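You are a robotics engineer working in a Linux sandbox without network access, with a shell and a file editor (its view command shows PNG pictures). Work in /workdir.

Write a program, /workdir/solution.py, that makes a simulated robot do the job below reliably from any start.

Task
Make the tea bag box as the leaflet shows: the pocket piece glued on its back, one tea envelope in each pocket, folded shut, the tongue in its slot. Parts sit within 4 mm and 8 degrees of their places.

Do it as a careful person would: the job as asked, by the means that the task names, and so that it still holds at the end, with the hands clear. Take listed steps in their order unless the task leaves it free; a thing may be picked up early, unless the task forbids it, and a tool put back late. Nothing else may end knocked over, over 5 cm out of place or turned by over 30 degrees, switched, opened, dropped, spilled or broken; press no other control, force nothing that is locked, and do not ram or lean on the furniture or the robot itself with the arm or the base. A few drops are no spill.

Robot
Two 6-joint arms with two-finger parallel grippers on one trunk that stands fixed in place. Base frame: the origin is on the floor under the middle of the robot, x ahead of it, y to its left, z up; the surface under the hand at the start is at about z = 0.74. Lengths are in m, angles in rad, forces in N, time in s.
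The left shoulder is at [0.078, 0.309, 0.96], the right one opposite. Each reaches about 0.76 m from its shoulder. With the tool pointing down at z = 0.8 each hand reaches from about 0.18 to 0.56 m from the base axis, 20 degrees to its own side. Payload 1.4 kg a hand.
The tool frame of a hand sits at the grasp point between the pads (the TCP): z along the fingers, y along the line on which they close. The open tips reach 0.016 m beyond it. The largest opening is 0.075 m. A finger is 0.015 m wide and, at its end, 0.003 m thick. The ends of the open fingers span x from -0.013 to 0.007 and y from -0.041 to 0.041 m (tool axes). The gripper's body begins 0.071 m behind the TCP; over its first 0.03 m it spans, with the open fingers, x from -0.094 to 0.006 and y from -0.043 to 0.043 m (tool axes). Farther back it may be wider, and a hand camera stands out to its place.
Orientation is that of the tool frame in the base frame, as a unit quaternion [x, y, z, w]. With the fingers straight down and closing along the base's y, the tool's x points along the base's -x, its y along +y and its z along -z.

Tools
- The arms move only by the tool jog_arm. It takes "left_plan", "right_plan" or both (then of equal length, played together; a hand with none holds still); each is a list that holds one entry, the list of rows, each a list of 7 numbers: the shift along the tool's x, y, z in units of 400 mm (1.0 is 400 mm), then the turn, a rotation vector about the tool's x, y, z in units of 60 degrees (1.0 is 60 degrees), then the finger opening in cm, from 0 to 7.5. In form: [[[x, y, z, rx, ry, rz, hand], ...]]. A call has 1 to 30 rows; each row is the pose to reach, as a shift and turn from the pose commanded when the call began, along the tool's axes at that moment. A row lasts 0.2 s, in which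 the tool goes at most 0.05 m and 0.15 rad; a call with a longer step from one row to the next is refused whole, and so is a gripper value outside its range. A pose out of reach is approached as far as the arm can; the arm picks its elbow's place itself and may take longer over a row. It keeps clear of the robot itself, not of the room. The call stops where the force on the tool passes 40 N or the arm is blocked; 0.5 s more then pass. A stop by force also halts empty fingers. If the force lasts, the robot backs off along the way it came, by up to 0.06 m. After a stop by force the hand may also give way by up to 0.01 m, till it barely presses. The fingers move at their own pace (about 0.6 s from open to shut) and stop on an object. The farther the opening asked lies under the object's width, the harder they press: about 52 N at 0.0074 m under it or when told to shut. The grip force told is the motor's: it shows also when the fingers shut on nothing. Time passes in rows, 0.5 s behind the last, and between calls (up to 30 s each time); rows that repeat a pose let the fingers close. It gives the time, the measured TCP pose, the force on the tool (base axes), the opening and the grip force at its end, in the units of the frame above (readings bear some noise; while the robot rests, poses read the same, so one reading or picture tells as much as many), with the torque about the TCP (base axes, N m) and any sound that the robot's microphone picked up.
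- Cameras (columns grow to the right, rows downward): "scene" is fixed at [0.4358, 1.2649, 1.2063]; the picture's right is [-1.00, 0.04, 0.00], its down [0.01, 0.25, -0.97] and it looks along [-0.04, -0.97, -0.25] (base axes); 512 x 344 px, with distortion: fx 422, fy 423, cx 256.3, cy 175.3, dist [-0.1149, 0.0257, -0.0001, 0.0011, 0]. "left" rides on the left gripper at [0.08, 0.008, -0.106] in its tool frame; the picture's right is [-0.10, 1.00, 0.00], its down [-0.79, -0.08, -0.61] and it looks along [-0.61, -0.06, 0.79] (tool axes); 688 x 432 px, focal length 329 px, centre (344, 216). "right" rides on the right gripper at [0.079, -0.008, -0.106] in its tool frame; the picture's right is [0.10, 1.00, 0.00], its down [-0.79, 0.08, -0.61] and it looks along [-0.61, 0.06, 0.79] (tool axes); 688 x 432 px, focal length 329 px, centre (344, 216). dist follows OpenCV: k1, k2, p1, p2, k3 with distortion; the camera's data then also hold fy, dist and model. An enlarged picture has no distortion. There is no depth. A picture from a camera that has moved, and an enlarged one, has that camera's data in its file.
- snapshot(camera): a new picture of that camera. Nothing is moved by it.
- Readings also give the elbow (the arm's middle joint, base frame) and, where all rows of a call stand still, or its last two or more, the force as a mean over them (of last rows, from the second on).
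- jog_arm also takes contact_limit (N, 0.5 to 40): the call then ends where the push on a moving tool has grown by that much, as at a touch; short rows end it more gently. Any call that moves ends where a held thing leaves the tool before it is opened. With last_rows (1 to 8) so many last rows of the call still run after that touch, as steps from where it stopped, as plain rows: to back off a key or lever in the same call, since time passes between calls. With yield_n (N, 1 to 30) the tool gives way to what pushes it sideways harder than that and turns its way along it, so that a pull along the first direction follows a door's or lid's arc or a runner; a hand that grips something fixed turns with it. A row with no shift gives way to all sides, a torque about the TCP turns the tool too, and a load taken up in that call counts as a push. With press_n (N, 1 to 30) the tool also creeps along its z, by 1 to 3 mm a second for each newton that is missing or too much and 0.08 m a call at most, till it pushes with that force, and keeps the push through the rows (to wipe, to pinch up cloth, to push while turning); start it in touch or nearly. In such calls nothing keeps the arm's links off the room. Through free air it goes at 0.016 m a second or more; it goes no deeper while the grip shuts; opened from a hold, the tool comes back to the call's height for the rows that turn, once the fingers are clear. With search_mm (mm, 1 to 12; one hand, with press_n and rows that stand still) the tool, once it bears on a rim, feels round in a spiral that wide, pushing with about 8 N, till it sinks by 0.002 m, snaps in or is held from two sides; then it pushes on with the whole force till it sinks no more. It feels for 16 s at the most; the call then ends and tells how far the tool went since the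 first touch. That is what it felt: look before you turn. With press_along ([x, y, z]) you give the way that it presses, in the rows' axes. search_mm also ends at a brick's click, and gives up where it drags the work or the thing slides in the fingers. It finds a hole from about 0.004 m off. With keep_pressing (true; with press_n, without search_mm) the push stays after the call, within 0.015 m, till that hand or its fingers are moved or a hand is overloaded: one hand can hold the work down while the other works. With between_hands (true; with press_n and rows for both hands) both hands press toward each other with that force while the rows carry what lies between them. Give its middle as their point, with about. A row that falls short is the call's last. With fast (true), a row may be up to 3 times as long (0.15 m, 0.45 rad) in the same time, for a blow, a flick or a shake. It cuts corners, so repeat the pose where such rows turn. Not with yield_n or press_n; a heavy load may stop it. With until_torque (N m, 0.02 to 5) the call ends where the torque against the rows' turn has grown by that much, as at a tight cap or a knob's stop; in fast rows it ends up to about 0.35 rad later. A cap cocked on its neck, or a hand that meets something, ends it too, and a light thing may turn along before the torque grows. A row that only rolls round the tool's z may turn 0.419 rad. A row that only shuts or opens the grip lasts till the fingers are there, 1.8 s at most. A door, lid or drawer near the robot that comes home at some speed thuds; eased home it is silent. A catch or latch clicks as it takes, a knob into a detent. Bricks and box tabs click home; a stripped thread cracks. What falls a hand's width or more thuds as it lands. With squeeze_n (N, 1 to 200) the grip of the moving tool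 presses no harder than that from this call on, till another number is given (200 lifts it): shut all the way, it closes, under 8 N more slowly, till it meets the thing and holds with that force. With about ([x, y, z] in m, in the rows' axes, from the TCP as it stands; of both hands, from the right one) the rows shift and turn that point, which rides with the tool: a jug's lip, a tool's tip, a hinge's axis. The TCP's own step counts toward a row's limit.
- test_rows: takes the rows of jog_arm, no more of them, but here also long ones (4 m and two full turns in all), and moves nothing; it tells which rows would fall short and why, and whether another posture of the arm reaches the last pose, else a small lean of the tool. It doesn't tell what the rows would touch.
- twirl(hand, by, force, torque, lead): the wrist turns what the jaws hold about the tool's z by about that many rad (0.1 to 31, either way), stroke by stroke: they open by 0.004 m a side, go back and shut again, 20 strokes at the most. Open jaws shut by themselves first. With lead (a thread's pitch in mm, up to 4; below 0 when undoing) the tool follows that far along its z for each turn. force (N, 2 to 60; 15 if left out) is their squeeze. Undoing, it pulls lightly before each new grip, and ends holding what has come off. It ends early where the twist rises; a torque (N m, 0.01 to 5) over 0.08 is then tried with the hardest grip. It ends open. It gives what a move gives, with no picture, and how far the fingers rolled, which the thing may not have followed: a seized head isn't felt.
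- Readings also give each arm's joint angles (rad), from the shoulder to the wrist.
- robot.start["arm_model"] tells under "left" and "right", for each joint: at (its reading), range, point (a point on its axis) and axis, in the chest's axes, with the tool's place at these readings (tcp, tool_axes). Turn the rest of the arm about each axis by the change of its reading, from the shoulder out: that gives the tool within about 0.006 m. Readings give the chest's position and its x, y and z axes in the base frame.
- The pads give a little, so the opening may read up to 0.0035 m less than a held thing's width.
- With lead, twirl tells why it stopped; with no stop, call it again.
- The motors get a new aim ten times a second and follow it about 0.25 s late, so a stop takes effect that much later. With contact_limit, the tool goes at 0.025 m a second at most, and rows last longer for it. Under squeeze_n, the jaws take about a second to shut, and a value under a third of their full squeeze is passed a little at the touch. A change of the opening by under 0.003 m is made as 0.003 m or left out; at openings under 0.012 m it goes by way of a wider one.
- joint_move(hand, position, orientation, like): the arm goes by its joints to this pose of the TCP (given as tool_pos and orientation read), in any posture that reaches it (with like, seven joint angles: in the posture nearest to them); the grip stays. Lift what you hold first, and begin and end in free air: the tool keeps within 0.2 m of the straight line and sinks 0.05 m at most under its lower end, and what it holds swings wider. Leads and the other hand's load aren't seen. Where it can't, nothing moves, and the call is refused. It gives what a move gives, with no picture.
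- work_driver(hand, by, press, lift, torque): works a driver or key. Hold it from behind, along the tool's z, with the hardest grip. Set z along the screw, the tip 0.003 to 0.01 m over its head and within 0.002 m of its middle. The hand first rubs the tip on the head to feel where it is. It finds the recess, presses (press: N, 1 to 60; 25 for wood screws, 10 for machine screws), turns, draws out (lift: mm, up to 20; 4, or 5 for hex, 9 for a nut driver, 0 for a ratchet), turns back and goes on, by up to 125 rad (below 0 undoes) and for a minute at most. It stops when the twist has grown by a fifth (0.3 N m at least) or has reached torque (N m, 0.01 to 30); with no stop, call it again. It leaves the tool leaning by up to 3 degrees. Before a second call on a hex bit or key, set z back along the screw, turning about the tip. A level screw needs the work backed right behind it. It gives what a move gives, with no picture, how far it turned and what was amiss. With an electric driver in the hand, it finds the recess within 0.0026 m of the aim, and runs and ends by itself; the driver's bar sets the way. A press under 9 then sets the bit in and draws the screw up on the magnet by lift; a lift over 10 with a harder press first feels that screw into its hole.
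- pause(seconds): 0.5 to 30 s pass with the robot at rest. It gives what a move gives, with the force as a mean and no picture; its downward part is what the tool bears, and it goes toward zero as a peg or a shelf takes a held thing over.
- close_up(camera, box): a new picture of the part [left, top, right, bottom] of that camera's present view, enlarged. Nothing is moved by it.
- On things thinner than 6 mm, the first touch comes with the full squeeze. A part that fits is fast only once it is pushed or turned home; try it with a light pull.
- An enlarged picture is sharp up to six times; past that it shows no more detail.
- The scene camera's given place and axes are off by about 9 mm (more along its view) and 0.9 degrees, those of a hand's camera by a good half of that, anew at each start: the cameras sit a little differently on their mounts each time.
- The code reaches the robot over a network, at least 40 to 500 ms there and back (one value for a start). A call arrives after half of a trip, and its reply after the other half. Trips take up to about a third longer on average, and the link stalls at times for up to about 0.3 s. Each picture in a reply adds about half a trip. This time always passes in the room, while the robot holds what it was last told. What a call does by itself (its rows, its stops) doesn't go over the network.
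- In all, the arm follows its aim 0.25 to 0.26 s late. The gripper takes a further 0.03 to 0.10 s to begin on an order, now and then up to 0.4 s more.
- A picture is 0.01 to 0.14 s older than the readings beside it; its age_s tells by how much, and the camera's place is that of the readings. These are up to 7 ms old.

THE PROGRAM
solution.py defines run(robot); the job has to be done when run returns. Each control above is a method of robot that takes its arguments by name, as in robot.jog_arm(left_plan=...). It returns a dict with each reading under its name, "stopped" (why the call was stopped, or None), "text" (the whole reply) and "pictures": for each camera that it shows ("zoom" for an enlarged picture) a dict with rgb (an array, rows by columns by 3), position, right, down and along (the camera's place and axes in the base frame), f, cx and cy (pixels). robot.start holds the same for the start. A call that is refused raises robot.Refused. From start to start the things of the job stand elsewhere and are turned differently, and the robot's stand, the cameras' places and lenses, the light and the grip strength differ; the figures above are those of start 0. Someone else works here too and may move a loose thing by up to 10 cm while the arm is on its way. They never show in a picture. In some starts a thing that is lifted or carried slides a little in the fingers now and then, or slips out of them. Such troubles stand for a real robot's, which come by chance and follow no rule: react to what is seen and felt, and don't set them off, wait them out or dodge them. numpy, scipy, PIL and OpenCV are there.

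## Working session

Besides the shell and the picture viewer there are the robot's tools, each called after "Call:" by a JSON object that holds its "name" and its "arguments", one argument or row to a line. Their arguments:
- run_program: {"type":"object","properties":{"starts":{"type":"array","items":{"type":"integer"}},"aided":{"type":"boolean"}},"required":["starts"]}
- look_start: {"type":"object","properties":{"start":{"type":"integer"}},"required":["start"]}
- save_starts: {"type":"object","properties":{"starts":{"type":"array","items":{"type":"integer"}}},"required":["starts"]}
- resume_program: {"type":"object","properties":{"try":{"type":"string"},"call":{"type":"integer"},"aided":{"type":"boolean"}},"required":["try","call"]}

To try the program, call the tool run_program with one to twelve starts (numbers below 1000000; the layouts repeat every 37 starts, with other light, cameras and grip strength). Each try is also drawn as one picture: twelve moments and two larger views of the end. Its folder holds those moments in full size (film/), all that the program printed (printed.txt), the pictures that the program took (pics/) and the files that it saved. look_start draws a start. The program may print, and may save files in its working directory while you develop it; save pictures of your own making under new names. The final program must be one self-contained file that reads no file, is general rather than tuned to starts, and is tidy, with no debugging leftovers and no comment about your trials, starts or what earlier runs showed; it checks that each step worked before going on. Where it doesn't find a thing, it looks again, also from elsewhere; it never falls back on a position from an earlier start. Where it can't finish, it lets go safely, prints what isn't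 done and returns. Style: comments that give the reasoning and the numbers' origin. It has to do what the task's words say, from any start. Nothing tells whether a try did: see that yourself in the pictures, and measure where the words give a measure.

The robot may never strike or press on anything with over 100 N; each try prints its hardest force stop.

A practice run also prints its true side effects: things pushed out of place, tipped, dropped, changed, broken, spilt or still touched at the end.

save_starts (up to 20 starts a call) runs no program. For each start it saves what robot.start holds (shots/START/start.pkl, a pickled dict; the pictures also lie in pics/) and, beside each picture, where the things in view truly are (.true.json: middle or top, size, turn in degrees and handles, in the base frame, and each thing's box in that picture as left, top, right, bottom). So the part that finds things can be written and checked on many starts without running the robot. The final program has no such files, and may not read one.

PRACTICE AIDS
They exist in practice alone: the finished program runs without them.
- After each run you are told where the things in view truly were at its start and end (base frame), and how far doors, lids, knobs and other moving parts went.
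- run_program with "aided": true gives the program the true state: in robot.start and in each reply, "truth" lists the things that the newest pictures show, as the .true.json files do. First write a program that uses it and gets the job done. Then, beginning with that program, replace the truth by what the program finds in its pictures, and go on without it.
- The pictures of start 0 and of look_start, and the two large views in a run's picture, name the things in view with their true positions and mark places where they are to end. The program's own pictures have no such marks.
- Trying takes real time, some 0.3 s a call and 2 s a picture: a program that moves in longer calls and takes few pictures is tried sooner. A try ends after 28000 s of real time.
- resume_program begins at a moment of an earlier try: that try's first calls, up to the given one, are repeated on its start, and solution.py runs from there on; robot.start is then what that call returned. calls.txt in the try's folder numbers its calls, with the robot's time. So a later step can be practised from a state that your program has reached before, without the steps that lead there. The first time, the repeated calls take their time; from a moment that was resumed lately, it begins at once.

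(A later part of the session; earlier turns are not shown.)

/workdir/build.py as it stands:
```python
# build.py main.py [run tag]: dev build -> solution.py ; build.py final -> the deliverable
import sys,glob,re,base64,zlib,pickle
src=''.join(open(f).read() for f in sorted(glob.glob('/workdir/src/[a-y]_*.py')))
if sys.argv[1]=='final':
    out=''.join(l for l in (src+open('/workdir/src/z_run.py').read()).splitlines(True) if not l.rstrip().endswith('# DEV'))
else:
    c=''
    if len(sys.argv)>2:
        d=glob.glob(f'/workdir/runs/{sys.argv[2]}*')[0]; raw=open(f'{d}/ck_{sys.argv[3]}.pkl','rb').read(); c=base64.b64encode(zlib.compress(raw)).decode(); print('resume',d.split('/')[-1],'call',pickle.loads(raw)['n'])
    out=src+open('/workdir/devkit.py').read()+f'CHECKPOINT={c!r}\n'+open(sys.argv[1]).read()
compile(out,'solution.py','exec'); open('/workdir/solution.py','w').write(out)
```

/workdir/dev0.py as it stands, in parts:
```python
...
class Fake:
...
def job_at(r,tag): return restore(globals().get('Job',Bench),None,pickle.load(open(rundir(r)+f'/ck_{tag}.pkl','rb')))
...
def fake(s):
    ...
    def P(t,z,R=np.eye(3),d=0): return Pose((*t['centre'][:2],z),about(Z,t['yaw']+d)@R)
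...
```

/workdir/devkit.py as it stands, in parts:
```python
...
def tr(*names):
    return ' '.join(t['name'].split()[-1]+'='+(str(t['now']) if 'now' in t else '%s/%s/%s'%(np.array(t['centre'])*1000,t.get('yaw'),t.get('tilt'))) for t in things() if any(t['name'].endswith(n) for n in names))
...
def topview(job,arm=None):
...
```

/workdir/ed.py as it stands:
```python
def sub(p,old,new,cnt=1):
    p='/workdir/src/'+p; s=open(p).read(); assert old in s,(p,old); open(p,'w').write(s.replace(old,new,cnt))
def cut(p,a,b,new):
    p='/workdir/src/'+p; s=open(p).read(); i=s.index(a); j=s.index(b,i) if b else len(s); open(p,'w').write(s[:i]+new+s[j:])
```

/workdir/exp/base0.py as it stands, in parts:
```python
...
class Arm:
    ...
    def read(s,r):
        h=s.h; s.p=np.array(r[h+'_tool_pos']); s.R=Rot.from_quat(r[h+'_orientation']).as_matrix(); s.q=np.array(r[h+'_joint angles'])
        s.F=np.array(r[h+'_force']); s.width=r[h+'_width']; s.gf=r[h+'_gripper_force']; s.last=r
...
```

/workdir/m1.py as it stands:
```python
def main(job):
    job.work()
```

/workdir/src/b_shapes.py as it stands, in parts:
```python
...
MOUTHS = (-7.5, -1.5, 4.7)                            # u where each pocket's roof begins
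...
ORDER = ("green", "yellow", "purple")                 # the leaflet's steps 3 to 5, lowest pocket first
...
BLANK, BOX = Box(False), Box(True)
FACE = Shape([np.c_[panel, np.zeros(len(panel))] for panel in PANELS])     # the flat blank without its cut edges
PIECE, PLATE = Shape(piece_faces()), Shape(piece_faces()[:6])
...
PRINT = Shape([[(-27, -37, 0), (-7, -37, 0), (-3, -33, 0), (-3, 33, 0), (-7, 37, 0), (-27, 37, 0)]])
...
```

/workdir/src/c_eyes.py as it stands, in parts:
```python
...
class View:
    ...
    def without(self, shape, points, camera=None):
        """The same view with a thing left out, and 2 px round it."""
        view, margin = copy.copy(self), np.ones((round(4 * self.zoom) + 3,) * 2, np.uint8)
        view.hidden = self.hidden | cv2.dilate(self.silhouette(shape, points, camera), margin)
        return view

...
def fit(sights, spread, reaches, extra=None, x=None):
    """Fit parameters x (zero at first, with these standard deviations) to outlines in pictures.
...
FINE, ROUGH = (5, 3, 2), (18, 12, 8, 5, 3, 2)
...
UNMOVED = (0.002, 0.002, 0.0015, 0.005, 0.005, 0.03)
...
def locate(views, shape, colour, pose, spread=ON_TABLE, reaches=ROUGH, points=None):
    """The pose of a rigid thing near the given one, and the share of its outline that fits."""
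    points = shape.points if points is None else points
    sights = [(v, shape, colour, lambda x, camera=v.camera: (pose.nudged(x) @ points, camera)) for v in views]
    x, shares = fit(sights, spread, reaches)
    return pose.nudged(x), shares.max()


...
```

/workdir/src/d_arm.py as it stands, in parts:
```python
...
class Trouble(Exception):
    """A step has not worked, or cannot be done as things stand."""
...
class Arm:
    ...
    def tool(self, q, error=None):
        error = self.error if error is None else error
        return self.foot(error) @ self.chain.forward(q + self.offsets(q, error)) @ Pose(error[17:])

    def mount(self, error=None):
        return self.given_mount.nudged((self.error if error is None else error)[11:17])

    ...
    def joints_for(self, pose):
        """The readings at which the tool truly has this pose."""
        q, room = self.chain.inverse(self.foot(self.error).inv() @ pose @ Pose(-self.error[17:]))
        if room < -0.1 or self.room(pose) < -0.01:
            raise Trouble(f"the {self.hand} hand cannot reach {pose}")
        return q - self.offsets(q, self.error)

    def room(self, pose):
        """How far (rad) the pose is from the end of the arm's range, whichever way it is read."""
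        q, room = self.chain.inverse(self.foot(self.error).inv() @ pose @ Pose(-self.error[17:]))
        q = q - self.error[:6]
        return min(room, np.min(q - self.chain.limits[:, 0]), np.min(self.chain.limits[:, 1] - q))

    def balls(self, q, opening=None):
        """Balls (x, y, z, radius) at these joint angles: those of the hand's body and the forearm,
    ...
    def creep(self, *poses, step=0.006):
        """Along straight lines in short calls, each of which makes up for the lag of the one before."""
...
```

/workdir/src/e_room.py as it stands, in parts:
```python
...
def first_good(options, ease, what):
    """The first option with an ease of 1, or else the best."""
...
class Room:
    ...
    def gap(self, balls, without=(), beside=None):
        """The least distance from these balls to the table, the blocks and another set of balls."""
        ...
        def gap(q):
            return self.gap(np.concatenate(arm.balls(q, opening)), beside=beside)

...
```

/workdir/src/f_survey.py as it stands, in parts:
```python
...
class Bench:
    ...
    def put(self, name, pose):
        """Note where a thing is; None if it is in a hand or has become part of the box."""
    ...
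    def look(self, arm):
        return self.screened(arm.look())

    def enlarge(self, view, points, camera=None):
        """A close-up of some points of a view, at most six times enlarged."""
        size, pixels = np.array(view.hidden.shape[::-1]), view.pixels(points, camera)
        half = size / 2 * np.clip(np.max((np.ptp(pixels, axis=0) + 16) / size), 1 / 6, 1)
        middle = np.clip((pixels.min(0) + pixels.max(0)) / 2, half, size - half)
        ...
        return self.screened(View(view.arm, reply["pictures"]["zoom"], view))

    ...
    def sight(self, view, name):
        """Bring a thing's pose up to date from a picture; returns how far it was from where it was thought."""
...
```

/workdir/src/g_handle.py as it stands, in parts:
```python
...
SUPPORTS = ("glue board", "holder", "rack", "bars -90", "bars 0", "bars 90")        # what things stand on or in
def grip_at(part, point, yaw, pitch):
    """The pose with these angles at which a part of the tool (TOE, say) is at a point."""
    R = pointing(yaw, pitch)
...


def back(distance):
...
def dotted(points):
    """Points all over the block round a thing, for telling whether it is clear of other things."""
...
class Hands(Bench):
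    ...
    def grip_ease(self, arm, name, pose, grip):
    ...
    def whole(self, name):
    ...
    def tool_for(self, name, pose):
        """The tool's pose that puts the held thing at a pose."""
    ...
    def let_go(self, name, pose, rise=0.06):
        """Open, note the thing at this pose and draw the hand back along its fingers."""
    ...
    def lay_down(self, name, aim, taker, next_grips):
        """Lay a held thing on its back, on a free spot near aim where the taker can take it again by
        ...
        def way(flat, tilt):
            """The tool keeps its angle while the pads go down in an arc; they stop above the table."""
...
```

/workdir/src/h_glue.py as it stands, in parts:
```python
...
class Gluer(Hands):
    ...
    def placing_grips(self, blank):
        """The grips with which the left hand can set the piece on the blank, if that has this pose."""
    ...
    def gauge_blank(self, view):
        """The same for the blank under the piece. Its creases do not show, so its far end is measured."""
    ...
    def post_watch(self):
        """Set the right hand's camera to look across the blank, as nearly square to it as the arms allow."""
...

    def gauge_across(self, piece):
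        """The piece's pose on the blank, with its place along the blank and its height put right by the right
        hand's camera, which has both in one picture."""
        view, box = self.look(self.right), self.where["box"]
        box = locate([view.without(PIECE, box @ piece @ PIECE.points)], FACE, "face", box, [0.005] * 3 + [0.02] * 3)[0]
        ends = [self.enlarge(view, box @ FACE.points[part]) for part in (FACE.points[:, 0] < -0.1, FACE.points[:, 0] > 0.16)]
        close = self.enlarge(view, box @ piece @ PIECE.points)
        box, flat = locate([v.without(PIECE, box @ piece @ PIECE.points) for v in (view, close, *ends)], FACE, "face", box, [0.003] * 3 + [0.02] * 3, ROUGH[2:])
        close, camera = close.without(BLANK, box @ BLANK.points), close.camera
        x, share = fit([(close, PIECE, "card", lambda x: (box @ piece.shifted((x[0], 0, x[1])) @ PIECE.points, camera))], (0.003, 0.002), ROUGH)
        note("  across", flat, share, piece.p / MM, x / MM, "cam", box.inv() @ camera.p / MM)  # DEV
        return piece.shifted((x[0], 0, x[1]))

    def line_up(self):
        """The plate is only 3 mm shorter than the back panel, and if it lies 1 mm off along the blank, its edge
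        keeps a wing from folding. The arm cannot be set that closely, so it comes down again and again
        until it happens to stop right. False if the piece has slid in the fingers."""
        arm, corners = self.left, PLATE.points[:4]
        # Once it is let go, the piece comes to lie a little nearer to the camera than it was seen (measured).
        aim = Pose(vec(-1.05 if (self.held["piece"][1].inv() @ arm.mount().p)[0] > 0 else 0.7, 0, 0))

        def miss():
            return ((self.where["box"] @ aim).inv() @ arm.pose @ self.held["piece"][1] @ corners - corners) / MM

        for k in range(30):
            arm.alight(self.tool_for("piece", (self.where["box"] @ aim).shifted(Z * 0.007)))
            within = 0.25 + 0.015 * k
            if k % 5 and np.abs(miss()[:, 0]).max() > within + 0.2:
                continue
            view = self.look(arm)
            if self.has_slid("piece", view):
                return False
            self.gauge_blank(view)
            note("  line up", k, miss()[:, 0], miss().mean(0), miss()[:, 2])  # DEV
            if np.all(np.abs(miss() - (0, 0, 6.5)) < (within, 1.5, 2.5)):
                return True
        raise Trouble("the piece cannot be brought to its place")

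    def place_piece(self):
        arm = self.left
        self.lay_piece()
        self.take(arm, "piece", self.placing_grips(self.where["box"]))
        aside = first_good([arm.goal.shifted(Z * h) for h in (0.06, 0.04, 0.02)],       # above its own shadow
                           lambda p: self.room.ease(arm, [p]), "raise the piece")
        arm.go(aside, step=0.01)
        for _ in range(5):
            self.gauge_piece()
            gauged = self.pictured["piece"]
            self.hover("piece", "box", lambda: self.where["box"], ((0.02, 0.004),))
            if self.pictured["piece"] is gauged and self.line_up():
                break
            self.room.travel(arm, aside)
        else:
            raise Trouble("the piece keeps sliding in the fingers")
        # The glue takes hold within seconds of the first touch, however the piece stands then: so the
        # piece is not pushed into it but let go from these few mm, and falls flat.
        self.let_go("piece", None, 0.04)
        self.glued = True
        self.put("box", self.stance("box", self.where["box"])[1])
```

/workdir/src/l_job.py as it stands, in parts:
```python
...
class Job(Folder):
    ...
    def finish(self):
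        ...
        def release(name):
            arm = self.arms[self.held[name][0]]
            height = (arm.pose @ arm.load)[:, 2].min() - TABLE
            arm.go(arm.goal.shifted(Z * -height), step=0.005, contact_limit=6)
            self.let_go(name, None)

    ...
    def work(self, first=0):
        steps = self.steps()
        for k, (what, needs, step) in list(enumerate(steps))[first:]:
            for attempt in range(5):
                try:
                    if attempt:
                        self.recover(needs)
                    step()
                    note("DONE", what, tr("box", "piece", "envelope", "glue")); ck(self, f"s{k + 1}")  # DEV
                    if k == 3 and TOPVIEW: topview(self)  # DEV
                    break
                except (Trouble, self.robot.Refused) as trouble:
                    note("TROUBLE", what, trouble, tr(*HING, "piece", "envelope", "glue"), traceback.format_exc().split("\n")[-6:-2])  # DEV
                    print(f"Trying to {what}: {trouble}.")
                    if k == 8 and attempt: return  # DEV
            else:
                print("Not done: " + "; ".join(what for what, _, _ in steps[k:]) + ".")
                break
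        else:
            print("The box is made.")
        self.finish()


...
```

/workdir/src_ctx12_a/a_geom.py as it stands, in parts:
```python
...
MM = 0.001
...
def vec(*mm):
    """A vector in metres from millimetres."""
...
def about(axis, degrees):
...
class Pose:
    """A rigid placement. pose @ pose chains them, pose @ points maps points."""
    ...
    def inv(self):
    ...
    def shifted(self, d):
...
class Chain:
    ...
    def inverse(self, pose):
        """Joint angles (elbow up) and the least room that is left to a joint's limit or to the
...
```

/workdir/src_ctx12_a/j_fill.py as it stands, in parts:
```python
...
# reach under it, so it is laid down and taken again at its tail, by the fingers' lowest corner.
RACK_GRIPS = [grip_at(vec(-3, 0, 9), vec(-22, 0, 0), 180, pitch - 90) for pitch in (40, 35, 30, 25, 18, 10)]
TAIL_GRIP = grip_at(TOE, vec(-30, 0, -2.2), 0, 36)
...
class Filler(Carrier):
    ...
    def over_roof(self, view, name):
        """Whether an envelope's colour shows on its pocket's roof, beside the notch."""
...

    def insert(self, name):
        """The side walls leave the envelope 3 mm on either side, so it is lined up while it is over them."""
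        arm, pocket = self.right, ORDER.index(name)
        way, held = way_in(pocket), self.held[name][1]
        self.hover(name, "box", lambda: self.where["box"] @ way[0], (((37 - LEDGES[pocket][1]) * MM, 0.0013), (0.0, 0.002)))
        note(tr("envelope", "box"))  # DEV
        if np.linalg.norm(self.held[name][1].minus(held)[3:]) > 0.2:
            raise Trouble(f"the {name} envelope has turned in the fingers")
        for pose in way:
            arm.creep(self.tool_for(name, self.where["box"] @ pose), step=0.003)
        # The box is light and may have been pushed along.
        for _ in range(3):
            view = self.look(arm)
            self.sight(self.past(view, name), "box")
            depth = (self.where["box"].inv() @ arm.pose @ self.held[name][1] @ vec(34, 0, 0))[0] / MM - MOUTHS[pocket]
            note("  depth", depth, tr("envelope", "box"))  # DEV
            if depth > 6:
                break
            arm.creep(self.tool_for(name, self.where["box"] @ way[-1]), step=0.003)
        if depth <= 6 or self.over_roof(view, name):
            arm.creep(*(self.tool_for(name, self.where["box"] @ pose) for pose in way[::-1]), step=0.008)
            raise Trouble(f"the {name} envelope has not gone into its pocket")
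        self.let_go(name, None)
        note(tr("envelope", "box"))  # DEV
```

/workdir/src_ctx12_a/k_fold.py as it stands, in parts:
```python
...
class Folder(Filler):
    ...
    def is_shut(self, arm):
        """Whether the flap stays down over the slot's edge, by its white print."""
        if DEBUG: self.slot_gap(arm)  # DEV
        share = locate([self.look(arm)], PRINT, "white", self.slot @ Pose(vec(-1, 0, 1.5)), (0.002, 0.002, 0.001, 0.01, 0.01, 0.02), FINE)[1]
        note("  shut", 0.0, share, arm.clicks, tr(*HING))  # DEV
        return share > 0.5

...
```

```bash
cd /workdir && cat dev0.py && cat ed.py o s && ls runs | tail -15 && ls shots | tr '\n' ' '
```

```text
# offline helpers
import pickle,json,glob,sys,os
OFFLINE=1
for f in sorted(glob.glob('/workdir/src/[a-y]_*.py')): exec(compile(open(f).read(),f,'exec'),globals())
_cwd=os.getcwd(); os.chdir('/tmp'); exec(open('/workdir/devkit.py').read()); os.chdir(_cwd)
def note(*a): print(*[(' '.join(str(x).split()) if isinstance(x,np.ndarray) else round(float(x),4) if isinstance(x,(float,np.floating)) else x) for x in a])
class Fake:
    def __init__(s,st): s.start=st
def truth(s):
    T={}
    for f in glob.glob(f'/workdir/shots/{s}/pics/*.true.json'):
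        d=json.load(open(f)); d=d['things'] if isinstance(d,dict) else d
        for t in d: T[t['name']+str(np.round(t['centre'][0],2)) if 'envelope' in t['name'] else t['name']]=t
    return T
def pic(f):
    c=json.load(open(f[:-4]+'.json')); c['rgb']=cv2.imread(f)[...,::-1].copy(); return c
def rundir(r): return glob.glob(f'/workdir/runs/{r}*')[0]
def views(r,only=None):
    "call number -> View, with the arm as it was then"
    d=rundir(r); lg=pickle.load(open(d+'/log.pkl','rb')); out={}
    files=sorted((f for f in glob.glob(d+'/pics/*.png') if f.endswith(('left.png','right.png','zoom.png')) and '/000_' not in f),key=lambda f:int(os.path.basename(f).split('_')[0]))
    poss=np.array([json.load(open(f[:-4]+'.json'))['position'] for f in files]); k=0; last=None
    for v in lg['views']:
        d=np.linalg.norm(poss-v['pos'],axis=1); d[:k]+=1e-6; k=int(np.argmin(d)); f=files[k]; k+=1
        def make(v=v,f=f,whole=None):
            a=Arm.__new__(Arm); a.chain=Chain(lg['model'],v['hand']); vars(a).update(dec(v["arm"])); w=View(a,pic(f),whole); w.truth=v['truth']; w.file=f; return w
        if not v.get('zoom'): last=make
        if only and v['n'] not in only: continue
        out[v['n']]=make(whole=last() if v.get('zoom') else None)
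    return out
def job_at(r,tag): return restore(globals().get('Job',Bench),None,pickle.load(open(rundir(r)+f'/ck_{tag}.pkl','rb')))
def draw(view,shape,points,img=None,col=(0,255,255)):
    img=view.rgb.copy() if img is None else img
    for p in view.outline(shape,points,view.camera)[2]: cv2.circle(img,tuple(np.round(p).astype(int)),0,col,-1)
    return img
def show(imgs,cols=2,scale=1):
    imgs=[cv2.resize(i,None,fx=scale,fy=scale,interpolation=cv2.INTER_AREA if scale<1 else cv2.INTER_CUBIC) for i in imgs]
    while len(imgs)%cols: imgs.append(imgs[0]*0)
    cv2.imwrite('/tmp/m.png',np.vstack([np.hstack(imgs[i:i+cols]) for i in range(0,len(imgs),cols)])[...,::-1])
def fake(s):
    "a job whose things are where they truly are at start s"
    st=pickle.load(open(f'/workdir/shots/{s}/start.pkl','rb')); T=truth(s); job=Job(Fake(st))
    def P(t,z,R=np.eye(3),d=0): return Pose((*t['centre'][:2],z),about(Z,t['yaw']+d)@R)
    job.put('box',P(T['tea bag box'],.7415,d=-90))
    g=T['glue board']; G=P(g,.74,d=90); r=T['sachet board']; K=P(r,.74,d=90)
    job.put('piece',G@Pose(vec(-57.6+18,0,52.5),about(Z,180)@UPRIGHT)); job.put('bottle',Pose(G@vec(85,0,20)))
    for n,u in(('green',90),('purple',0),('yellow',-90)): job.put(n,K@Pose(vec(u,0,42),about(Z,180)@UPRIGHT))
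    job.note_boards(); return job
def sub(p,old,new,cnt=1):
    p='/workdir/src/'+p; s=open(p).read(); assert old in s,(p,old); open(p,'w').write(s.replace(old,new,cnt))
def cut(p,a,b,new):
    p='/workdir/src/'+p; s=open(p).read(); i=s.index(a); j=s.index(b,i) if b else len(s); open(p,'w').write(s[:i]+new+s[j:])
#!/bin/bash
# print the log of the newest (or the named) run
d=$(ls -d /workdir/runs/${1}* | tail -1); echo $d; grep -v ' spot \| view \|   left \|   right \|^    \| sight \| unmoved \|  ease ' $d/out.txt | cut -c1-${2:-200}
#!/bin/bash
# summary of all starts of a run
for d in $(ls -d /workdir/runs/${1}*); do echo "== $(basename $d)"; grep -E 'TROUBLE|CRASH|Error|PIECE OFF|  shut [0-9]| bent |heard|end cpu|!!' $d/out.txt | sed 's/box=.*\[\x27  File/ [File/' | cut -c1-${2:-170}; grep DONE $d/out.txt | tail -1 | cut -c1-60; done
069_start0
070_start1
071_start1
072_start1
073_start2
073_start3
073_start4
073_start5
073_start6
073_start7
074_start6
075_start6
076_start6
077_start6
078_start6
0 1 10 11 12 13 14 15 16 17 18 19 2 3 37 38 39 4 40 41 42 5 6 7 8 9 
```

```bash
cd /workdir && cp -r src src_ctx13_a && cat > t70.py <<'EOF'
exec(open('/workdir/dev0.py').read())
_n=note
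def note(*a): pass
import time
for s in range(20):
    job=fake(s); box=job.where['box']
    g=job.placing_grips(box)
    if not g: print(s,box,'no placing grip'); continue
    job.put('piece',None); job.held['piece']=('left',g[0].inv())
    job.left.q=job.left.joints_for(box.shifted(Z*.02)@g[0]); job.left.width=.0676
    got=[]
    job.room.travel=lambda arm,p: got.append(p)
    t=time.time()
    try:
        job.post_watch(); c=box.inv()@(got[0]@job.right.mount()).p/MM
        print(s,'box',np.round(box.p[:2]/MM),round(box.yaw),'cam',np.round(c),'skew',round(np.degrees(np.arctan2(c[0]-15,abs(c[1])))),round(time.time()-t,1))
    except Trouble as e: print(s,box,e)
    # rack grips
    print('     ',[ (n,round(max(job.grip_ease(job.right,n,job.where[n],g) for g in RACK_GRIPS),2)) for n in ORDER])
EOF
python3 t70.py
```

```text
0 box [435.  30.] -27 cam [ -95. -234.  168.] skew -25 0.1
      [('green', np.float64(3.77)), ('yellow', np.float64(3.11)), ('purple', np.float64(3.69))]
1 box [417.  46.] 140 cam [  8. 286. 217.] skew -1 0.1
      [('green', np.float64(3.76)), ('yellow', np.float64(1.53)), ('purple', np.float64(3.68))]
2 box [346.  13.] -136 cam [ 206. -202.  228.] skew 43 0.1
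      [('green', np.float64(3.76)), ('yellow', np.float64(1.22)), ('purple', np.float64(3.67))]
3 box [497.  48.] 106 cam [-129.  268.  188.] skew -28 0.0
      [('green', np.float64(3.54)), ('yellow', np.float64(3.69)), ('purple', np.float64(3.73))]
4 box [431. 126.] 35 cam [-114. -272.  194.] skew -25 0.0
      [('green', np.float64(3.63)), ('yellow', np.float64(3.67)), ('purple', np.float64(3.72))]
5 box [425.  23.] -154 cam [145. 271. 194.] skew 26 0.1
      [('green', np.float64(3.81)), ('yellow', np.float64(3.65)), ('purple', np.float64(3.72))]
6 box [510.  35.] -137 cam [ 240. -266.  213.] skew 40 0.1
      [('green', np.float64(3.53)), ('yellow', np.float64(3.68)), ('purple', np.float64(3.74))]
7 box [365. -49.] 160 cam [  7. 287. 216.] skew -2 0.0
      [('green', np.float64(3.71)), ('yellow', np.float64(0.55)), ('purple', np.float64(3.62))]
8 box [347. -15.] -48 cam [  22. -288.  216.] skew 1 0.0
      [('green', np.float64(3.43)), ('yellow', np.float64(1.14)), ('purple', np.float64(3.67))]
9 box [ 388. -107.] -158 cam [146. 240. 234.] skew 29 0.0
      [('green', np.float64(3.65)), ('yellow', np.float64(1.68)), ('purple', np.float64(3.68))]
10 box [523. 105.] -7 cam [ -95. -234.  168.] skew -25 0.0
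      [('green', np.float64(2.43)), ('yellow', np.float64(3.73)), ('purple', np.float64(3.53))]
11 box [373. -29.] 85 cam [-130.  268.  188.] skew -28 0.0
      [('green', np.float64(3.69)), ('yellow', np.float64(0.55)), ('purple', np.float64(2.96))]
12 box [358.  93.] 85 cam [-130.  267.  188.] skew -29 0.0
      [('green', np.float64(3.53)), ('yellow', np.float64(0.57)), ('purple', np.float64(3.65))]
13 box [501.  66.] 44 cam [-115. -272.  193.] skew -25 0.0
      [('green', np.float64(2.84)), ('yellow', np.float64(3.7)), ('purple', np.float64(3.75))]
14 box [471.  41.] 132 cam [  6. 286. 217.] skew -2 0.0
      [('green', np.float64(3.83)), ('yellow', np.float64(3.66)), ('purple', np.float64(3.72))]
15 box [495.  71.] 158 cam [125. 234. 168.] skew 25 0.0
      [('green', np.float64(3.54)), ('yellow', np.float64(3.69)), ('purple', np.float64(3.74))]
16 ([474.  -82.  741.5] mm, [  0.   0. -37.] deg) no placing grip
17 box [406.  16.] -87 cam [ 160. -267.  188.] skew 29 0.0
      [('green', np.float64(3.47)), ('yellow', np.float64(3.64)), ('purple', np.float64(3.71))]
18 box [357.  61.] 17 cam [  24. -287.  216.] skew 2 0.0
      [('green', np.float64(3.69)), ('yellow', np.float64(0.55)), ('purple', np.float64(3.09))]
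19 box [316. 140.] 28 cam [  22. -287.  216.] skew 1 0.0
      [('green', np.float64(3.74)), ('yellow', np.float64(0.57)), ('purple', np.float64(3.33))]
```

```bash
cd /workdir && ls runs/073_start7/*.pkl && cat > t71.py <<'EOF'
exec(open('/workdir/dev0.py').read())
job=job_at('073_start7','s5'); arm=job.right; P=job.where['yellow']; print(P, job.room.blocks['plate'])
for pitch in (70,60,55,50,45,40,35,30,25,18,10,0):
  for dx in (-22,):
    g=grip_at(vec(-3,0,9),vec(dx,0,0),180,pitch-90); tool=P@g
    o=[]
    for p in (tool,tool@back(.06),tool@back(.035),tool.shifted(Z*.04)):
        r=arm.room(p)
        if r>0:
            body,f=arm.balls(arm.joints_for(p),.075); o.append((round(r,2),round(job.room.gap(body)/MM),round(job.room.gap(f,('yellow','table')+SUPPORTS)/MM)))
        else: o.append(round(r,2))
    print(pitch,round(job.grip_ease(arm,'yellow',P,g),2),[tuple(map(float,x)) if isinstance(x,tuple) else float(x) for x in o],np.round(arm.chain.inverse(tool)[0],2))
print(arm.chain.limits)
EOF
python3 t71.py; ./o 073_start7 170 | tail -12
```

```text
runs/073_start7/ck_s1.pkl
runs/073_start7/ck_s2.pkl
runs/073_start7/ck_s3.pkl
runs/073_start7/ck_s4.pkl
runs/073_start7/ck_s5.pkl
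runs/073_start7/log.pkl
([ 241.1 -290.8  781.1] mm, [ 131.3    1.6 -121.7] deg) (([-70.   0. 785.] mm, [0. 0. 0.] deg), array([0.23, 0.45, 0.09]))
70 -19.4 [-1.94, -1.03, -0.9, -1.42] [ 0.25 -3.47  3.06  2.26  1.79  0.06]
60 -14.84 [-1.48, -0.85, -1.2, -0.65] [ 0.15 -3.05  3.2   1.87  1.68  0.05]
55 -8.94 [-0.89, -0.57, -0.88, -0.25] [ 0.12 -2.56  3.26  1.41  1.66  0.05]
50 -2.35 [-0.24, -0.52, -0.48, -0.08] [ 0.11 -1.81  3.28  0.72  1.64  0.05]
45 -1.89 [-0.19, -0.22, -0.09, -0.03] [ 0.09 -1.25  3.25  0.28  1.62  0.04]
40 -1.2 [-0.12, (0.04, -24.0, 3.0), -0.04, (0.03, -26.0, 31.0)] [ 0.08 -0.96  3.18  0.14  1.61  0.04]
35 -0.45 [-0.05, (0.1, -8.0, 11.0), (0.02, -27.0, 10.0), (0.1, -15.0, 36.0)] [ 0.07 -0.77  3.11  0.12  1.6   0.04]
30 -2.88 [(0.03, -43.0, 35.0), (0.16, 7.0, 20.0), (0.09, -14.0, 18.0), (0.17, -3.0, 41.0)] [ 0.07 -0.63  3.04  0.14  1.6   0.04]
25 -2.12 [(0.11, -32.0, 40.0), (0.23, 21.0, 28.0), (0.17, -1.0, 26.0), (0.24, 8.0, 46.0)] [ 0.06 -0.51  2.96  0.19  1.59  0.03]
18 -1.12 [(0.22, -17.0, 46.0), (0.33, 39.0, 40.0), (0.28, 16.0, 37.0), (0.34, 23.0, 53.0)] [ 0.06 -0.37  2.85  0.27  1.58  0.03]
10 -0.05 [(0.35, -1.0, 53.0), (0.46, 58.0, 53.0), (0.41, 33.0, 50.0), (0.45, 39.0, 60.0)] [ 0.05 -0.21  2.72  0.38  1.58  0.03]
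0 1.13 [(0.51, 17.0, 50.0), (0.63, 77.0, 67.0), (0.57, 52.0, 64.0), (0.59, 57.0, 68.0)] [ 0.05 -0.02  2.57  0.52  1.57  0.02]
[[-2.58  3.02]
 [-1.54  2.06]
 [ 0.03  3.05]
 [-1.54  1.54]
 [ 0.03  3.11]
 [-2.06  2.06]]
#447 t582 box=[335.  -4. 741.]/161.0/0 envelope=[318. -51. 757.]/161.0/9 envelope=[ 242. -290.  782.]/-89.0/90 envelope=[ 332. -288.  782.]/-89.0/90
#462 t597   depth 16.0231 box=[335.  -3. 741.]/161.0/0 envelope=[327. -25. 749.]/161.0/4 envelope=[ 242. -290.  782.]/-89.0/90 envelope=[ 332. -288.  782.]/-89.0/90
#462 t597   roof green 0.0
#464 t601 box=[335.  -3. 741.]/161.0/0 envelope=[327. -25. 746.]/161.0/1 envelope=[ 242. -290.  782.]/-89.0/90 envelope=[ 332. -288.  782.]/-89.0/90
#464 t601 DONE put the green envelope in box=[335.  -3. 741.]/161.0/0 piece=[336.  -4. 759.]/161.0/0 envelope=[327. -25. 746.]/161.0/1 envelope=[ 242. -290.  782.]/-89.0/
#464 t601 == checkpoint s5
#465 t604 TROUBLE put the yellow envelope in no room to take the yellow box=[335.  -3. 741.]/161.0/0 piece=[336.  -4. 759.]/161.0/0 envelope=[327. -25. 746.]/161.0/1 enve
#494 t637 TROUBLE put the yellow envelope in no room to take the yellow box=[335.  -3. 741.]/161.0/0 piece=[336.  -4. 759.]/161.0/0 envelope=[327. -25. 746.]/161.0/1 enve
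#521 t668 TROUBLE put the yellow envelope in no room to take the yellow box=[335.  -3. 741.]/161.0/0 piece=[336.  -4. 759.]/161.0/0 envelope=[327. -25. 746.]/161.0/1 enve
#548 t700 TROUBLE put the yellow envelope in no room to take the yellow box=[335.  -3. 741.]/161.0/0 piece=[336.  -4. 759.]/161.0/0 envelope=[327. -25. 746.]/161.0/1 enve
#576 t732 TROUBLE put the yellow envelope in no room to take the yellow box=[335.  -3. 741.]/161.0/0 piece=[336.  -4. 759.]/161.0/0 envelope=[327. -25. 746.]/161.0/1 enve
#580 t736 end cpu 33.106
```

```bash
cd /workdir && grep -n -A14 'checkpoint s4' runs/073_start4/out.txt | head -3 | cut -c1-150; grep -v ' spot \| unmoved \|  ease ' runs/073_start4/out.txt | awk '/shut on green/{c++} c==2' | head -24 | cut -c1-210; grep -h -B1 ' depth ' runs/073_start[2-7]/out.txt | grep -v '^--' | cut -c1-130 | head -40
```

```text
94:#302 t370 == checkpoint s4
95-#302 t370   ease topview 1.6652
96-#306 t373 PIECE OFFSET 0.82 cam [-91.79 11.13 196.89] u -0.2 yaw 0.0 [6.02 7.5 ]
#407 t489   shut on green 0.0554 6.9 [-0.6 -1.4 4.8]
#410 t492   held green 0.9149 ([-17.2   0.1  30.1] mm, [   0.4 -144.     0.3] deg) [ 0.89 0.11 -0.73] [-0.33 -0.1 0.44]
#419 t502   sight box 0.8325 ([348.4 118.6 742.3] mm, [ 0.2 -0.3 76.9] deg) [ 0.97 0.28 -0.54]
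#419 t502   hover 0.0362 0.7715 [-0.35 -0.67 1.05]
#425 t506   sight box 0.7797 ([347.  118.9 741.4] mm, [ 0.3 -0.1 77.1] deg) [-1.45 0.35 -0.9 ]
#425 t506   hover 0.0 0.8568 [ 0.66 -0.55 0.76]
#425 t506 box=[354. 119. 741.]/167.0/0 envelope=[343.  66. 758.]/167.0/8 envelope=[ 339. -121.  782.]/-88.0/90 envelope=[ 429. -118.  782.]/-88.0/90
#440 t520   sight box 0.417 ([345.6 120.5 743.3] mm, [-0.3  0.6 77.6] deg) [-1.34 1.52 1.95]
#440 t520 TROUBLE put the green envelope in the box is not where it was box=[355. 127. 742.]/168.0/0 piece=[356. 127. 760.]/167.0/0 envelope=[349.  93. 750.]/167.0/2 envelope=[ 339. -121.  782.]/-88.0/90 envelo
#446 t528    !! ['left hand out of reach, approached as far as the arm can: row 5 (row 5: the arm would meet the other arm; short by 0.005 m and 0.0 rad)']
#453 t536   lay ([446.3  30.  742.5] mm, [ 0.   0.  98.9] deg) 5
#462 t548   sight green 0.6837 ([446.9  31.  744.5] mm, [-0.3  0.3 98.7] deg) [0.64 1.06 1.99]
#465 t550   sight green 0.5914 ([446.7  32.  744.7] mm, [-0.3  0.2 99. ] deg) [-0.24 1.02 0.22]
#475 t558   sight green 0.6852 ([445.8  32.7 745.2] mm, [-0.4  0.4 98.6] deg) [-0.92 0.61 0.52]
#491 t571   table at 739.3732 [-0.1 -1.6 5.1]
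#460 t572   sight box 0.8348 ([333.7  26.3 741.6] mm, [-0.4 -0.2 71.7] deg) [-0.01 0.57 -0.14]
#460 t572   depth 17.6052 box=[327.  32. 741.]/163.0/0 envelope=[320.   8. 748.]/162.0/1 envelope=[ 287. -227.  782.]/-82.0/90 env
#553 t677   sight box 0.7895 ([334.7  29.  741.5] mm, [ 0.2 -0.  72.6] deg) [ 0.41 1.97 -0.83]
#553 t677   depth 10.296 box=[327.  35. 741.]/163.0/0 envelope=[320.  11. 746.]/162.0/1 envelope=[320.  13. 758.]/163.0/4 envelope
#655 t790   sight box 0.8125 ([335.7  30.3 742.1] mm, [ 0.4 -0.4 72.3] deg) [1.3 0.41 0.45]
#655 t790   depth 6.8116 box=[327.  36. 741.]/163.0/0 envelope=[320.  13. 746.]/162.0/2 envelope=[320.  14. 753.]/162.0/3 envelope
#491 t688   sight box 0.7333 ([337.7  50.4 739.9] mm, [-0.1 -0.3 64.7] deg) [0.77 4.16 0.01]
#491 t688   depth 12.3157 box=[332.  46. 741.]/155.0/0 envelope=[322.  21. 749.]/155.0/4 envelope=[ 395. -188.  782.]/-97.0/90 env
#610 t841   sight box 0.7814 ([339.3  51.  740.4] mm, [ 0.7 -0.  64. ] deg) [1.25 1.27 0.28]
#610 t841   depth 10.6766 box=[333.  49. 741.]/154.0/0 envelope=[322.  23. 746.]/154.0/2 envelope=[323.  29. 758.]/155.0/4 envelop
#701 t964   sight box 0.7073 ([340.   52.6 740.6] mm, [ 0.4 -0.1 63.9] deg) [1.63 1.07 0.81]
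#701 t964   depth 6.5329 box=[333.  50. 741.]/154.0/0 envelope=[322.  25. 746.]/154.0/2 envelope=[323.  30. 753.]/154.0/2 envelope
#536 t709   sight box 0.7647 ([334.7  27.3 741.1] mm, [ 0.2 -0.3 66.3] deg) [-0.51 -0.74 -0.2 ]
#536 t709   depth 16.5156 box=[335.  25. 741.]/157.0/0 envelope=[324.   1. 748.]/155.0/4 envelope=[ 337. -236.  782.]/-80.0/90 env
#676 t868   sight box 0.7257 ([334.8  30.  741.1] mm, [ 0.4 -0.6 67.1] deg) [ 0.24 1.32 -0.16]
#676 t868   depth 10.3218 box=[335.  27. 741.]/157.0/0 envelope=[325.   3. 746.]/155.0/2 envelope=[325.   4. 758.]/156.0/3 envelop
#761 t974   sight box 0.7126 ([335.9  31.7 741.9] mm, [ 0.7 -0.7 66.4] deg) [1.36 1.3 1.29]
#761 t974   depth 6.351 box=[335.  29. 741.]/156.0/0 envelope=[325.   5. 746.]/155.0/2 envelope=[325.   7. 753.]/156.0/2 envelope=
#677 t746   sight box 0.7016 ([321.6  59.7 740. ] mm, [ 0.8 -0.3 69.8] deg) [ 2.89 4.58 -0.41]
#677 t746   depth 11.6167 box=[323.  64. 741.]/160.0/0 envelope=[312.  36. 748.]/161.0/2 envelope=[ 385. -220.  782.]/-85.0/90 env
#794 t867   sight box 0.674 ([321.7  62.4 740.5] mm, [ 0.9 -0.5 69.7] deg) [ 1.38 1.21 -0.03]
#794 t867   depth 10.8973 box=[324.  66. 741.]/160.0/0 envelope=[313.  38. 746.]/161.0/1 envelope=[315.  44. 757.]/160.0/3 envelop
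#891 t970   sight box 0.8878 ([324.4  63.9 740.8] mm, [ 0.2 -1.  70.4] deg) [2.96 1.22 0.21]
#891 t970   depth 5.3498 box=[325.  68. 741.]/161.0/0 envelope=[315.  40. 746.]/161.0/1 envelope=[316.  46. 753.]/161.0/3 envelope
#895 t973   sight box 0.8663 ([325.2  64.4 741.2] mm, [ 0.1 -0.4 70.3] deg) [0.77 0.48 0.4 ]
#895 t973   depth 7.1734 box=[326.  68. 741.]/161.0/1 envelope=[316.  41. 747.]/161.0/2 envelope=[317.  46. 754.]/161.0/3 envelope
#462 t597   sight box 0.8156 ([330.1  -2.  743. ] mm, [ 0.1 -0.  70.7] deg) [0.29 0.22 0.44]
#462 t597   depth 16.0231 box=[335.  -3. 741.]/161.0/0 envelope=[327. -25. 749.]/161.0/4 envelope=[ 242. -290.  782.]/-89.0/90 env
```

```bash
cd /workdir && for s in 2 3 6; do echo == $s; awk '/DONE slide/{c=1} c' runs/073_start$s/out.txt | grep -E 'creases|holding|tuck|shut [0-9]|heard|front at|TROUBLE' | sed -E 's/\(\[[^)]*\)//; s/box=[^ ]* *[^ ]* *[^ ]* *[^ ]*\/0 //' | cut -c1-190 | head -22; done
```

```text
== 2
#695 t858   creases 0.9431  [22.86 0.74 9.98 3.2 -2.89] top=11.6 flap=1.2 tongue=0.5 bottom=23.5 front=0.3
#711 t874   holding right [ 1.52 0.76 -1.12] [-2.1 -2.4 5.9]
#713 t876   creases 0.8971  [22.59 1.4 10.38 3.67 -2.73] top=11.6 flap=1.2 tongue=0.5 bottom=23.5 front=0.3
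#764 t926   holding left [-5.87 0.3 -5.99] [0.5 0.9 7.6]
#767 t929   creases 0.8939  [90.21 90.5 11.1 2.13 -3.01] front=90.7 bottom=90.1 flap=1.2 tongue=0.5 top=11.6
#779 t943   creases 0.8519  [89.28 91.22 10.47 0.67 11.37] tongue=0.5 front=90.7 bottom=90.1 flap=1.2 top=11.6
#868 t1031   front at [-11.38 0.39 -0.16] [1.6 1.3 5.8]
#873 t1038   creases 0.9396  [89.65 90.74 11.83 0.08 96.34] front=90.7 bottom=90.1 tongue=95.7 flap=0.8 top=12.1
#922 t1084   tuck -11.5 9 [-10.87 -10.62 9.14] gap 0.0 tongue=95.7 flap=67.6 front=90.7 bottom=90.0 top=92.8 [-1.1 -2. 1.8]
#926 t1087   tuck -12.6658 9 [-11.93 -9.71 8.46] gap 0.0 tongue=95.7 flap=70.8 front=90.7 bottom=90.0 top=92.2 [1.6 1.1 1.1]
#931 t1090   tuck -13.7293 9 [-13.19 -10.03 9.26] gap 0.0 tongue=96.1 flap=69.1 front=90.7 bottom=90.0 top=91.0 [-0.2 0.5 0.1]
#935 t1092   tuck -14.9942 9 [-14.83 -10.11 8.85] gap 1.7 tongue=95.7 flap=73.2 front=90.7 bottom=90.0 top=88.4 [1.8 1.4 0.2]
#942 t1098   tuck -13.4311 5.4 [-13.73 -11.89 5.24] gap 1.3 flap=84.0 tongue=89.2 front=90.7 bottom=90.0 top=88.9 [-0.2 -1.8 1.3]
#947 t1104    !! ['heard: click']
#956 t1113   shut 0.0 0.8276 1 front=90.8 bottom=90.0 tongue=100.1 flap=89.7 top=92.6
#960 t1119   shut 0.0 0.8421 1 flap=89.7 front=90.8 tongue=100.1 top=92.6 bottom=90.0
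== 3
#743 t1045   creases 0.9339  [24.1 -0.38 11.75 1.5 -1.7 ] top=12.1 flap=1.2 tongue=0.9 bottom=24.0 front=0.8
#755 t1061   holding right [ 2.79 0.5 -0.46] [ 0.5 -1.5 5.5]
#757 t1062   creases 0.9069  [23.76 0.37 11.93 1.84 -1.7 ] top=12.1 flap=1.2 tongue=0.9 bottom=24.0 front=0.8
#808 t1124   holding left [-4.79 1.18 -2.57] [0. 1.4 6.5]
#811 t1128   creases 0.8954  [87.26 93.27 12.47 1.04 -2.4 ] front=94.4 bottom=86.3 flap=1.2 tongue=0.8 top=12.1
#824 t1146   creases 0.8351  [85.48 94.86 11.4 3.18 -5.91] tongue=0.8 front=94.4 bottom=86.3 flap=1.2 top=12.1
#878 t1211   creases 0.9013  [85.6 94.82 4.7 2.68 49.19] tongue=50.6 front=94.1 bottom=86.6 flap=-0.1 top=5.9
#931 t1275   creases 0.9367  [86.25 94.16 4.26 2.72 50.27] tongue=52.0 front=94.3 bottom=86.4 flap=-0.2 top=5.5
#990 t1345   creases 0.8926  [85.36 95.07 5.2 2.21 54.67] tongue=55.9 front=94.6 bottom=86.0 flap=-0.2 top=6.1
#1072 t1444   front at [-11.65 0.52 -0.67] [ 2.6 1. 10. ]
#1076 t1449   creases 0.9101  [84.97 95.37 13.02 -0.13 98.52] front=95.5 bottom=85.2 tongue=98.1 flap=1.1 top=12.7
#1122 t1503   tuck -11.5 9 [-10.81 -10.37 8.03] gap 0.0 tongue=98.1 flap=67.5 front=96.1 bottom=84.5 top=97.5 [0.3 1.6 1.5]
#1127 t1508   tuck -12.6052 9 [-11.41 -10.04 8.14] gap 0.0 tongue=98.1 flap=67.1 front=96.1 bottom=84.5 top=97.1 [1.4 1.3 0.5]
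#1134 t1515   tuck -13.2085 9 [-14.23 -10.35 9.45] gap 1.8 tongue=96.9 flap=67.4 bottom=84.4 front=96.2 top=93.8 [-0.1 -1. 0.4]
#1139 t1520   tuck -12.7313 5.4 [-12.22 -11.54 4.59] gap 1.3 flap=79.8 tongue=96.9 front=96.2 bottom=84.4 top=95.4 [0.8 1.1 1.4]
#1144 t1528    !! ['heard: click']
#1154 t1539   shut 0.0 0.8073 1 bottom=83.7 front=96.8 tongue=103.5 flap=82.9 top=98.5
#1158 t1546   shut 0.0 0.2018 1 flap=82.9 front=96.8 tongue=103.5 top=98.5 bottom=83.7
#1158 t1546 TROUBLE fold the box shut the tongue has not caught in its slot piece=[293.  97. 759.]/-177.0/0 envelope=[295. 106. 745.]/-177.0/0 envelope=[295. 106. 754.]/-177.0/0 envelope=[29
#1199 t1612 TROUBLE fold the box shut the box is not to be seen piece=[293.  97. 759.]/-177.0/0 envelope=[295. 106. 745.]/-177.0/0 envelope=[295. 106. 754.]/-177.0/0 envelope=[293. 106. 763.
== 6
#940 t1046   creases 0.9196  [26.31 0.55 7.57 1.16 -2.93] top=7.7 flap=1.2 tongue=0.4 bottom=26.1 front=0.8
#956 t1062   holding right [ 1.44 -0.02 -0.18] [-0.2 -2.3 6. ]
#958 t1063   creases 0.8877  [26.09 1.45 7.19 1.68 -2.98] top=7.7 flap=1.2 tongue=0.4 bottom=26.1 front=0.8
#1004 t1107   holding left [-2.38 1.67 -0.36] [0.9 2.5 6.8]
#1008 t1112   creases 0.8961  [92.82 87.88 7.72 1.77 -3.14] bottom=93.9 front=86.8 flap=1.2 tongue=0.4 top=7.7
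#1022 t1126   creases 0.8429  [93.01 87.12 6.61 4.43 17.61] tongue=0.4 bottom=93.9 front=86.8 flap=1.2 top=7.7
#1119 t1217   front at [-11.39 0.44 -1.19] [2.4 2.6 9.3]
#1123 t1222   creases 0.9598  [ 92.85 87.31 11.19 -0.38 100. ] bottom=93.8 front=86.9 tongue=98.7 flap=0.9 top=10.2
#1170 t1263   tuck -11.5 9 [-10.65 -10.74 8.98] gap 4.1 bottom=93.9 front=86.8 top=16.7 flap=28.9 tongue=98.7 [-1.1 -2.6 1.1]
#1175 t1266   tuck -7.7499 9 [ -7.78 -10.87 9.22] gap 4.2 front=86.8 bottom=93.9 top=16.7 flap=28.9 tongue=98.7 [-2.7 -2.1 -0.5]
#1181 t1270   tuck -4.7783 9 [-6.66 -9.9 7.9 ] gap 4.2 front=86.8 bottom=93.9 top=16.7 flap=28.9 tongue=98.7 [ 0.5 0.9 -0.1]
#1186 t1274   tuck -3.6632 9 [ -2.7 -11.87 8.74] gap 4.2 front=86.8 bottom=93.9 top=16.7 flap=28.9 tongue=98.7 [-2.3 -2.8 -0.1]
#1190 t1276   tuck 0.2992 9 [ 0.38 -12.19 8.4 ] gap 4.1 front=86.8 bottom=93.9 top=16.7 flap=28.9 tongue=98.7 [-1.4 -2.7 0.2]
#1195 t1280   tuck 3.283 9 [ 3.89 -10.28 9.51] gap 4.1 front=86.8 bottom=93.9 top=16.7 flap=28.9 tongue=98.7 [-1.6 -1.9 0.2]
#1201 t1284   tuck 6.7877 9 [ 6.2 -9.21 7.29] gap 4.2 front=86.8 bottom=93.9 top=16.7 flap=28.9 tongue=98.7 [ 1.3 1.9 -0.4]
#1208 t1290   tuck 9.2025 9 [ 10.08 -12.3 10.07] gap 4.1 front=86.8 bottom=93.9 top=16.7 flap=28.9 tongue=98.7 [-1.2 -0.7 0.1]
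#1212 t1292   tuck 12.9798 9 [ 12.11 -11.24 8.94] gap 4.0 front=86.8 bottom=93.9 top=16.7 flap=28.9 tongue=98.7 [-2.2 -3. -0.5]
#1216 t1294   tuck 14.9128 9 [ 14.8 -10.87 9.23] gap 4.1 front=86.8 bottom=93.9 top=16.7 flap=28.9 tongue=98.7 [-2.5 -3.1 0.2]
#1220 t1297   tuck 17.7031 9 [ 17.2 -10.5 8.91] gap 4.1 front=86.8 bottom=93.9 top=16.7 flap=28.9 tongue=98.7 [-2.8 -3.9 -0.2]
#1224 t1299   tuck 20.1018 9 [ 19.81 -11.34 9.4 ] gap 4.1 front=86.8 bottom=93.9 top=16.7 flap=28.9 tongue=98.7 [-1.6 -2.8 -0.4]
#1229 t1307   creases 0.4865  [ 91.64 86.88 50.1 53.67 100. ] bottom=93.9 front=86.8 tongue=98.7 flap=28.9 top=16.7
#1229 t1307 TROUBLE fold the box shut the box is not to be made out piece=[314.  79. 759.]/-176.0/0 envelope=[315.  88. 745.]/-176.0/0 envelope=[315.  88. 754.]/-176.0/0 envelope=[313.  88. 
```

```bash
cd /workdir && cat > e1.py <<'EOF'
exec(open('/workdir/ed.py').read())
cut('h_glue.py','    def gauge_across','    def line_up','''    def gauge_across(self, piece):
        """How far the piece is from this pose on the blank, along the blank and upward, by the right hand's
        camera, which has both in one picture. Zero if it does not show them well."""
        view, box = self.look(self.right), self.where["box"]
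        box = locate([view.without(PIECE, box @ piece @ PIECE.points)], FACE, "face", box, [0.005] * 3 + [0.02] * 3)[0]
        ends = [self.enlarge(view, box @ FACE.points[part]) for part in (FACE.points[:, 0] < -0.1, FACE.points[:, 0] > 0.16)]
        close = self.enlarge(view, box @ piece @ PIECE.points)
        views = [v.without(PIECE, box @ piece @ PIECE.points) for v in (view, close, *ends)]
        box, flat = locate(views, FACE, "face", box, [0.003] * 3 + [0.02] * 3, ROUGH[2:])
        close, camera = close.without(BLANK, box @ BLANK.points), close.camera
        x, shares = fit([(close, PIECE, "card", lambda x: (box @ piece.shifted((x[0], 0, x[1])) @ PIECE.points, camera))], (0.003, 0.002), ROUGH)
        note("  across", flat, shares, piece.p / MM, x / MM, "cam", box.inv() @ camera.p / MM)  # DEV
        return np.array((x[0], 0, x[1])) * (flat > 0.6 and shares[0] > 0.3)

''')
cut('h_glue.py','        # Once it is let go, the piece comes','        def miss','''        aim = Pose(vec(0, 0, 0))

''')
sub('h_glue.py','''            self.gauge_blank(view)
            note(''','''            self.gauge_blank(view)
            box = self.where["box"]
            self.put("box", box @ Pose(-self.gauge_across(box.inv() @ arm.pose @ self.held["piece"][1])))
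            note(''')
sub('h_glue.py','''            if self.pictured["piece"] is gauged and self.line_up():''','''            with contextlib.suppress(Trouble):
                self.post_watch()
            if self.pictured["piece"] is gauged and self.line_up():''')
sub('h_glue.py','''        self.let_go("piece", None, 0.04)
        self.glued = True
''','''        aimed = self.where["box"].inv() @ arm.pose @ self.held["piece"][1]; side = (self.held["piece"][1].inv() @ arm.mount().p)[0]  # DEV
        self.let_go("piece", None, 0.04)
        self.glued = True
        note("PIECE OFFSET aimed", aimed.p / MM, "camera end", side, "dropped", self.gauge_across(Pose(aimed.p * Y, about(Z, aimed.yaw))) / MM)  # DEV
''')
sub('l_job.py','''                    if k == 3 and TOPVIEW: topview(self)  # DEV
''','')
sub('j_fill.py','(40, 35, 30, 25, 18, 10)','(40, 35, 30, 25, 18, 10, 0, -8)')
cut('j_fill.py','        for pose in way:\n','        self.let_go(name, None)','''        try:
            self.push_in(name, way)
        except Trouble:
            arm.creep(*(self.tool_for(name, self.where["box"] @ pose) for pose in way[-2::-1]), step=0.008)
            raise
''')
sub('j_fill.py','''    def insert(self, name):''','''    def push_in(self, name, way):
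        """The box is light and is pushed along by up to 10 mm, so the envelope is moved on until a picture shows it inside."""
        arm = self.right
        arm.creep(*(self.tool_for(name, self.where["box"] @ pose) for pose in way), step=0.003)
        for _ in range(3):
            view = self.look(arm)
            past = self.past(view, name)
            self.put("box", max((locate([past], BOX, "card", self.where["box"] @ Pose(vec(u, 0, 0)), UNMOVED, points=self.whole("box"))
                                 for u in (0, 5, 10)), key=lambda entry: entry[1])[0])
            self.sight(past, "box")
            depth = (self.where["box"].inv() @ arm.pose @ self.held[name][1] @ vec(34, 0, 0))[0] / MM - MOUTHS[ORDER.index(name)]
            note("  depth", depth, tr("envelope", "box"))  # DEV
            if self.over_roof(view, name):
                break
            if depth > 6:
                return
            arm.creep(self.tool_for(name, self.where["box"] @ way[-1]), step=0.003)
        raise Trouble(f"the {name} envelope has not gone into its pocket")

    def insert(self, name):''')
sub('k_fold.py','''self.slot @ Pose(vec(-1, 0, 1.5)), (0.002, 0.002, 0.001, 0.01, 0.01, 0.02), FINE)[1]''','''self.slot @ Pose(vec(-1, 0, 1.5)), (0.004, 0.004, 0.001, 0.01, 0.01, 0.04))[1]''')
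EOF
python3 e1.py && cat > t71.py <<'EOF'
exec(open('/workdir/dev0.py').read())
job=job_at('073_start7','s5'); arm=job.right; P=job.where['yellow']
g=first_good(RACK_GRIPS,lambda g:job.grip_ease(arm,'yellow',P,g),'take'); print([g is x for x in RACK_GRIPS])
job.held['yellow']=('right',g.inv()); job.put('yellow',None); arm.load=g.inv()@dotted(job.whole('yellow'))
def stop(*a): raise SystemExit
job.room.travel=stop
import time; t=time.time()
try: job.lay_down('yellow',(job.where["box"] @ vec(-60, -110, 0))[:2],arm,[TAIL_GRIP])
finally: print(time.time()-t)
EOF
python3 t71.py; cat > t72.py <<'EOF'
exec(open('/workdir/dev0.py').read())
for r,ns in(('073_start3',(1154,1158)),('073_start2',(956,960)),('073_start6',(1175,1190,1220))):
    job=job_at(r,'over'); V=views(r,ns)
    for n,v in V.items():
        p,s=locate([v],PRINT,'white',job.slot@Pose(vec(-1,0,1.5)),(0.004, 0.004, 0.001, 0.01, 0.01, 0.04)); print(r,n,s,job.slot.inv()@p)
EOF
python3 t72.py
```

```text
  ease take 1.1262
[False, False, False, False, False, False, True, False]
  ease lay the yellow down 0.9043
  lay ([ 493.6 -393.7  742.5] mm, [ 0.   0.  49.6] deg) 50
1.13319730758667
073_start3 1154 0.8073394495412844 ([1.7 0.5 2.7] mm, [-0.1  0.2  0.6] deg)
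073_start3 1158 0.8333333333333334 ([3.6 0.4 2.9] mm, [-0.2  0.2  1.1] deg)
073_start2 956 0.8275862068965517 ([2.  0.4 2.6] mm, [0.  0.2 0.4] deg)
073_start2 960 0.8260869565217391 ([2.2 0.4 2.7] mm, [0.  0.2 0.5] deg)
073_start6 1175 0.0 ([-1.   0.   1.5] mm, [0. 0. 0.] deg)
073_start6 1190 0.0 ([-1.   0.   1.5] mm, [0. 0. 0.] deg)
073_start6 1220 0.0 ([-1.   0.   1.5] mm, [0. 0. 0.] deg)
```

```bash
cd /workdir && python3 build.py m1.py
```

```text
(no output)
```

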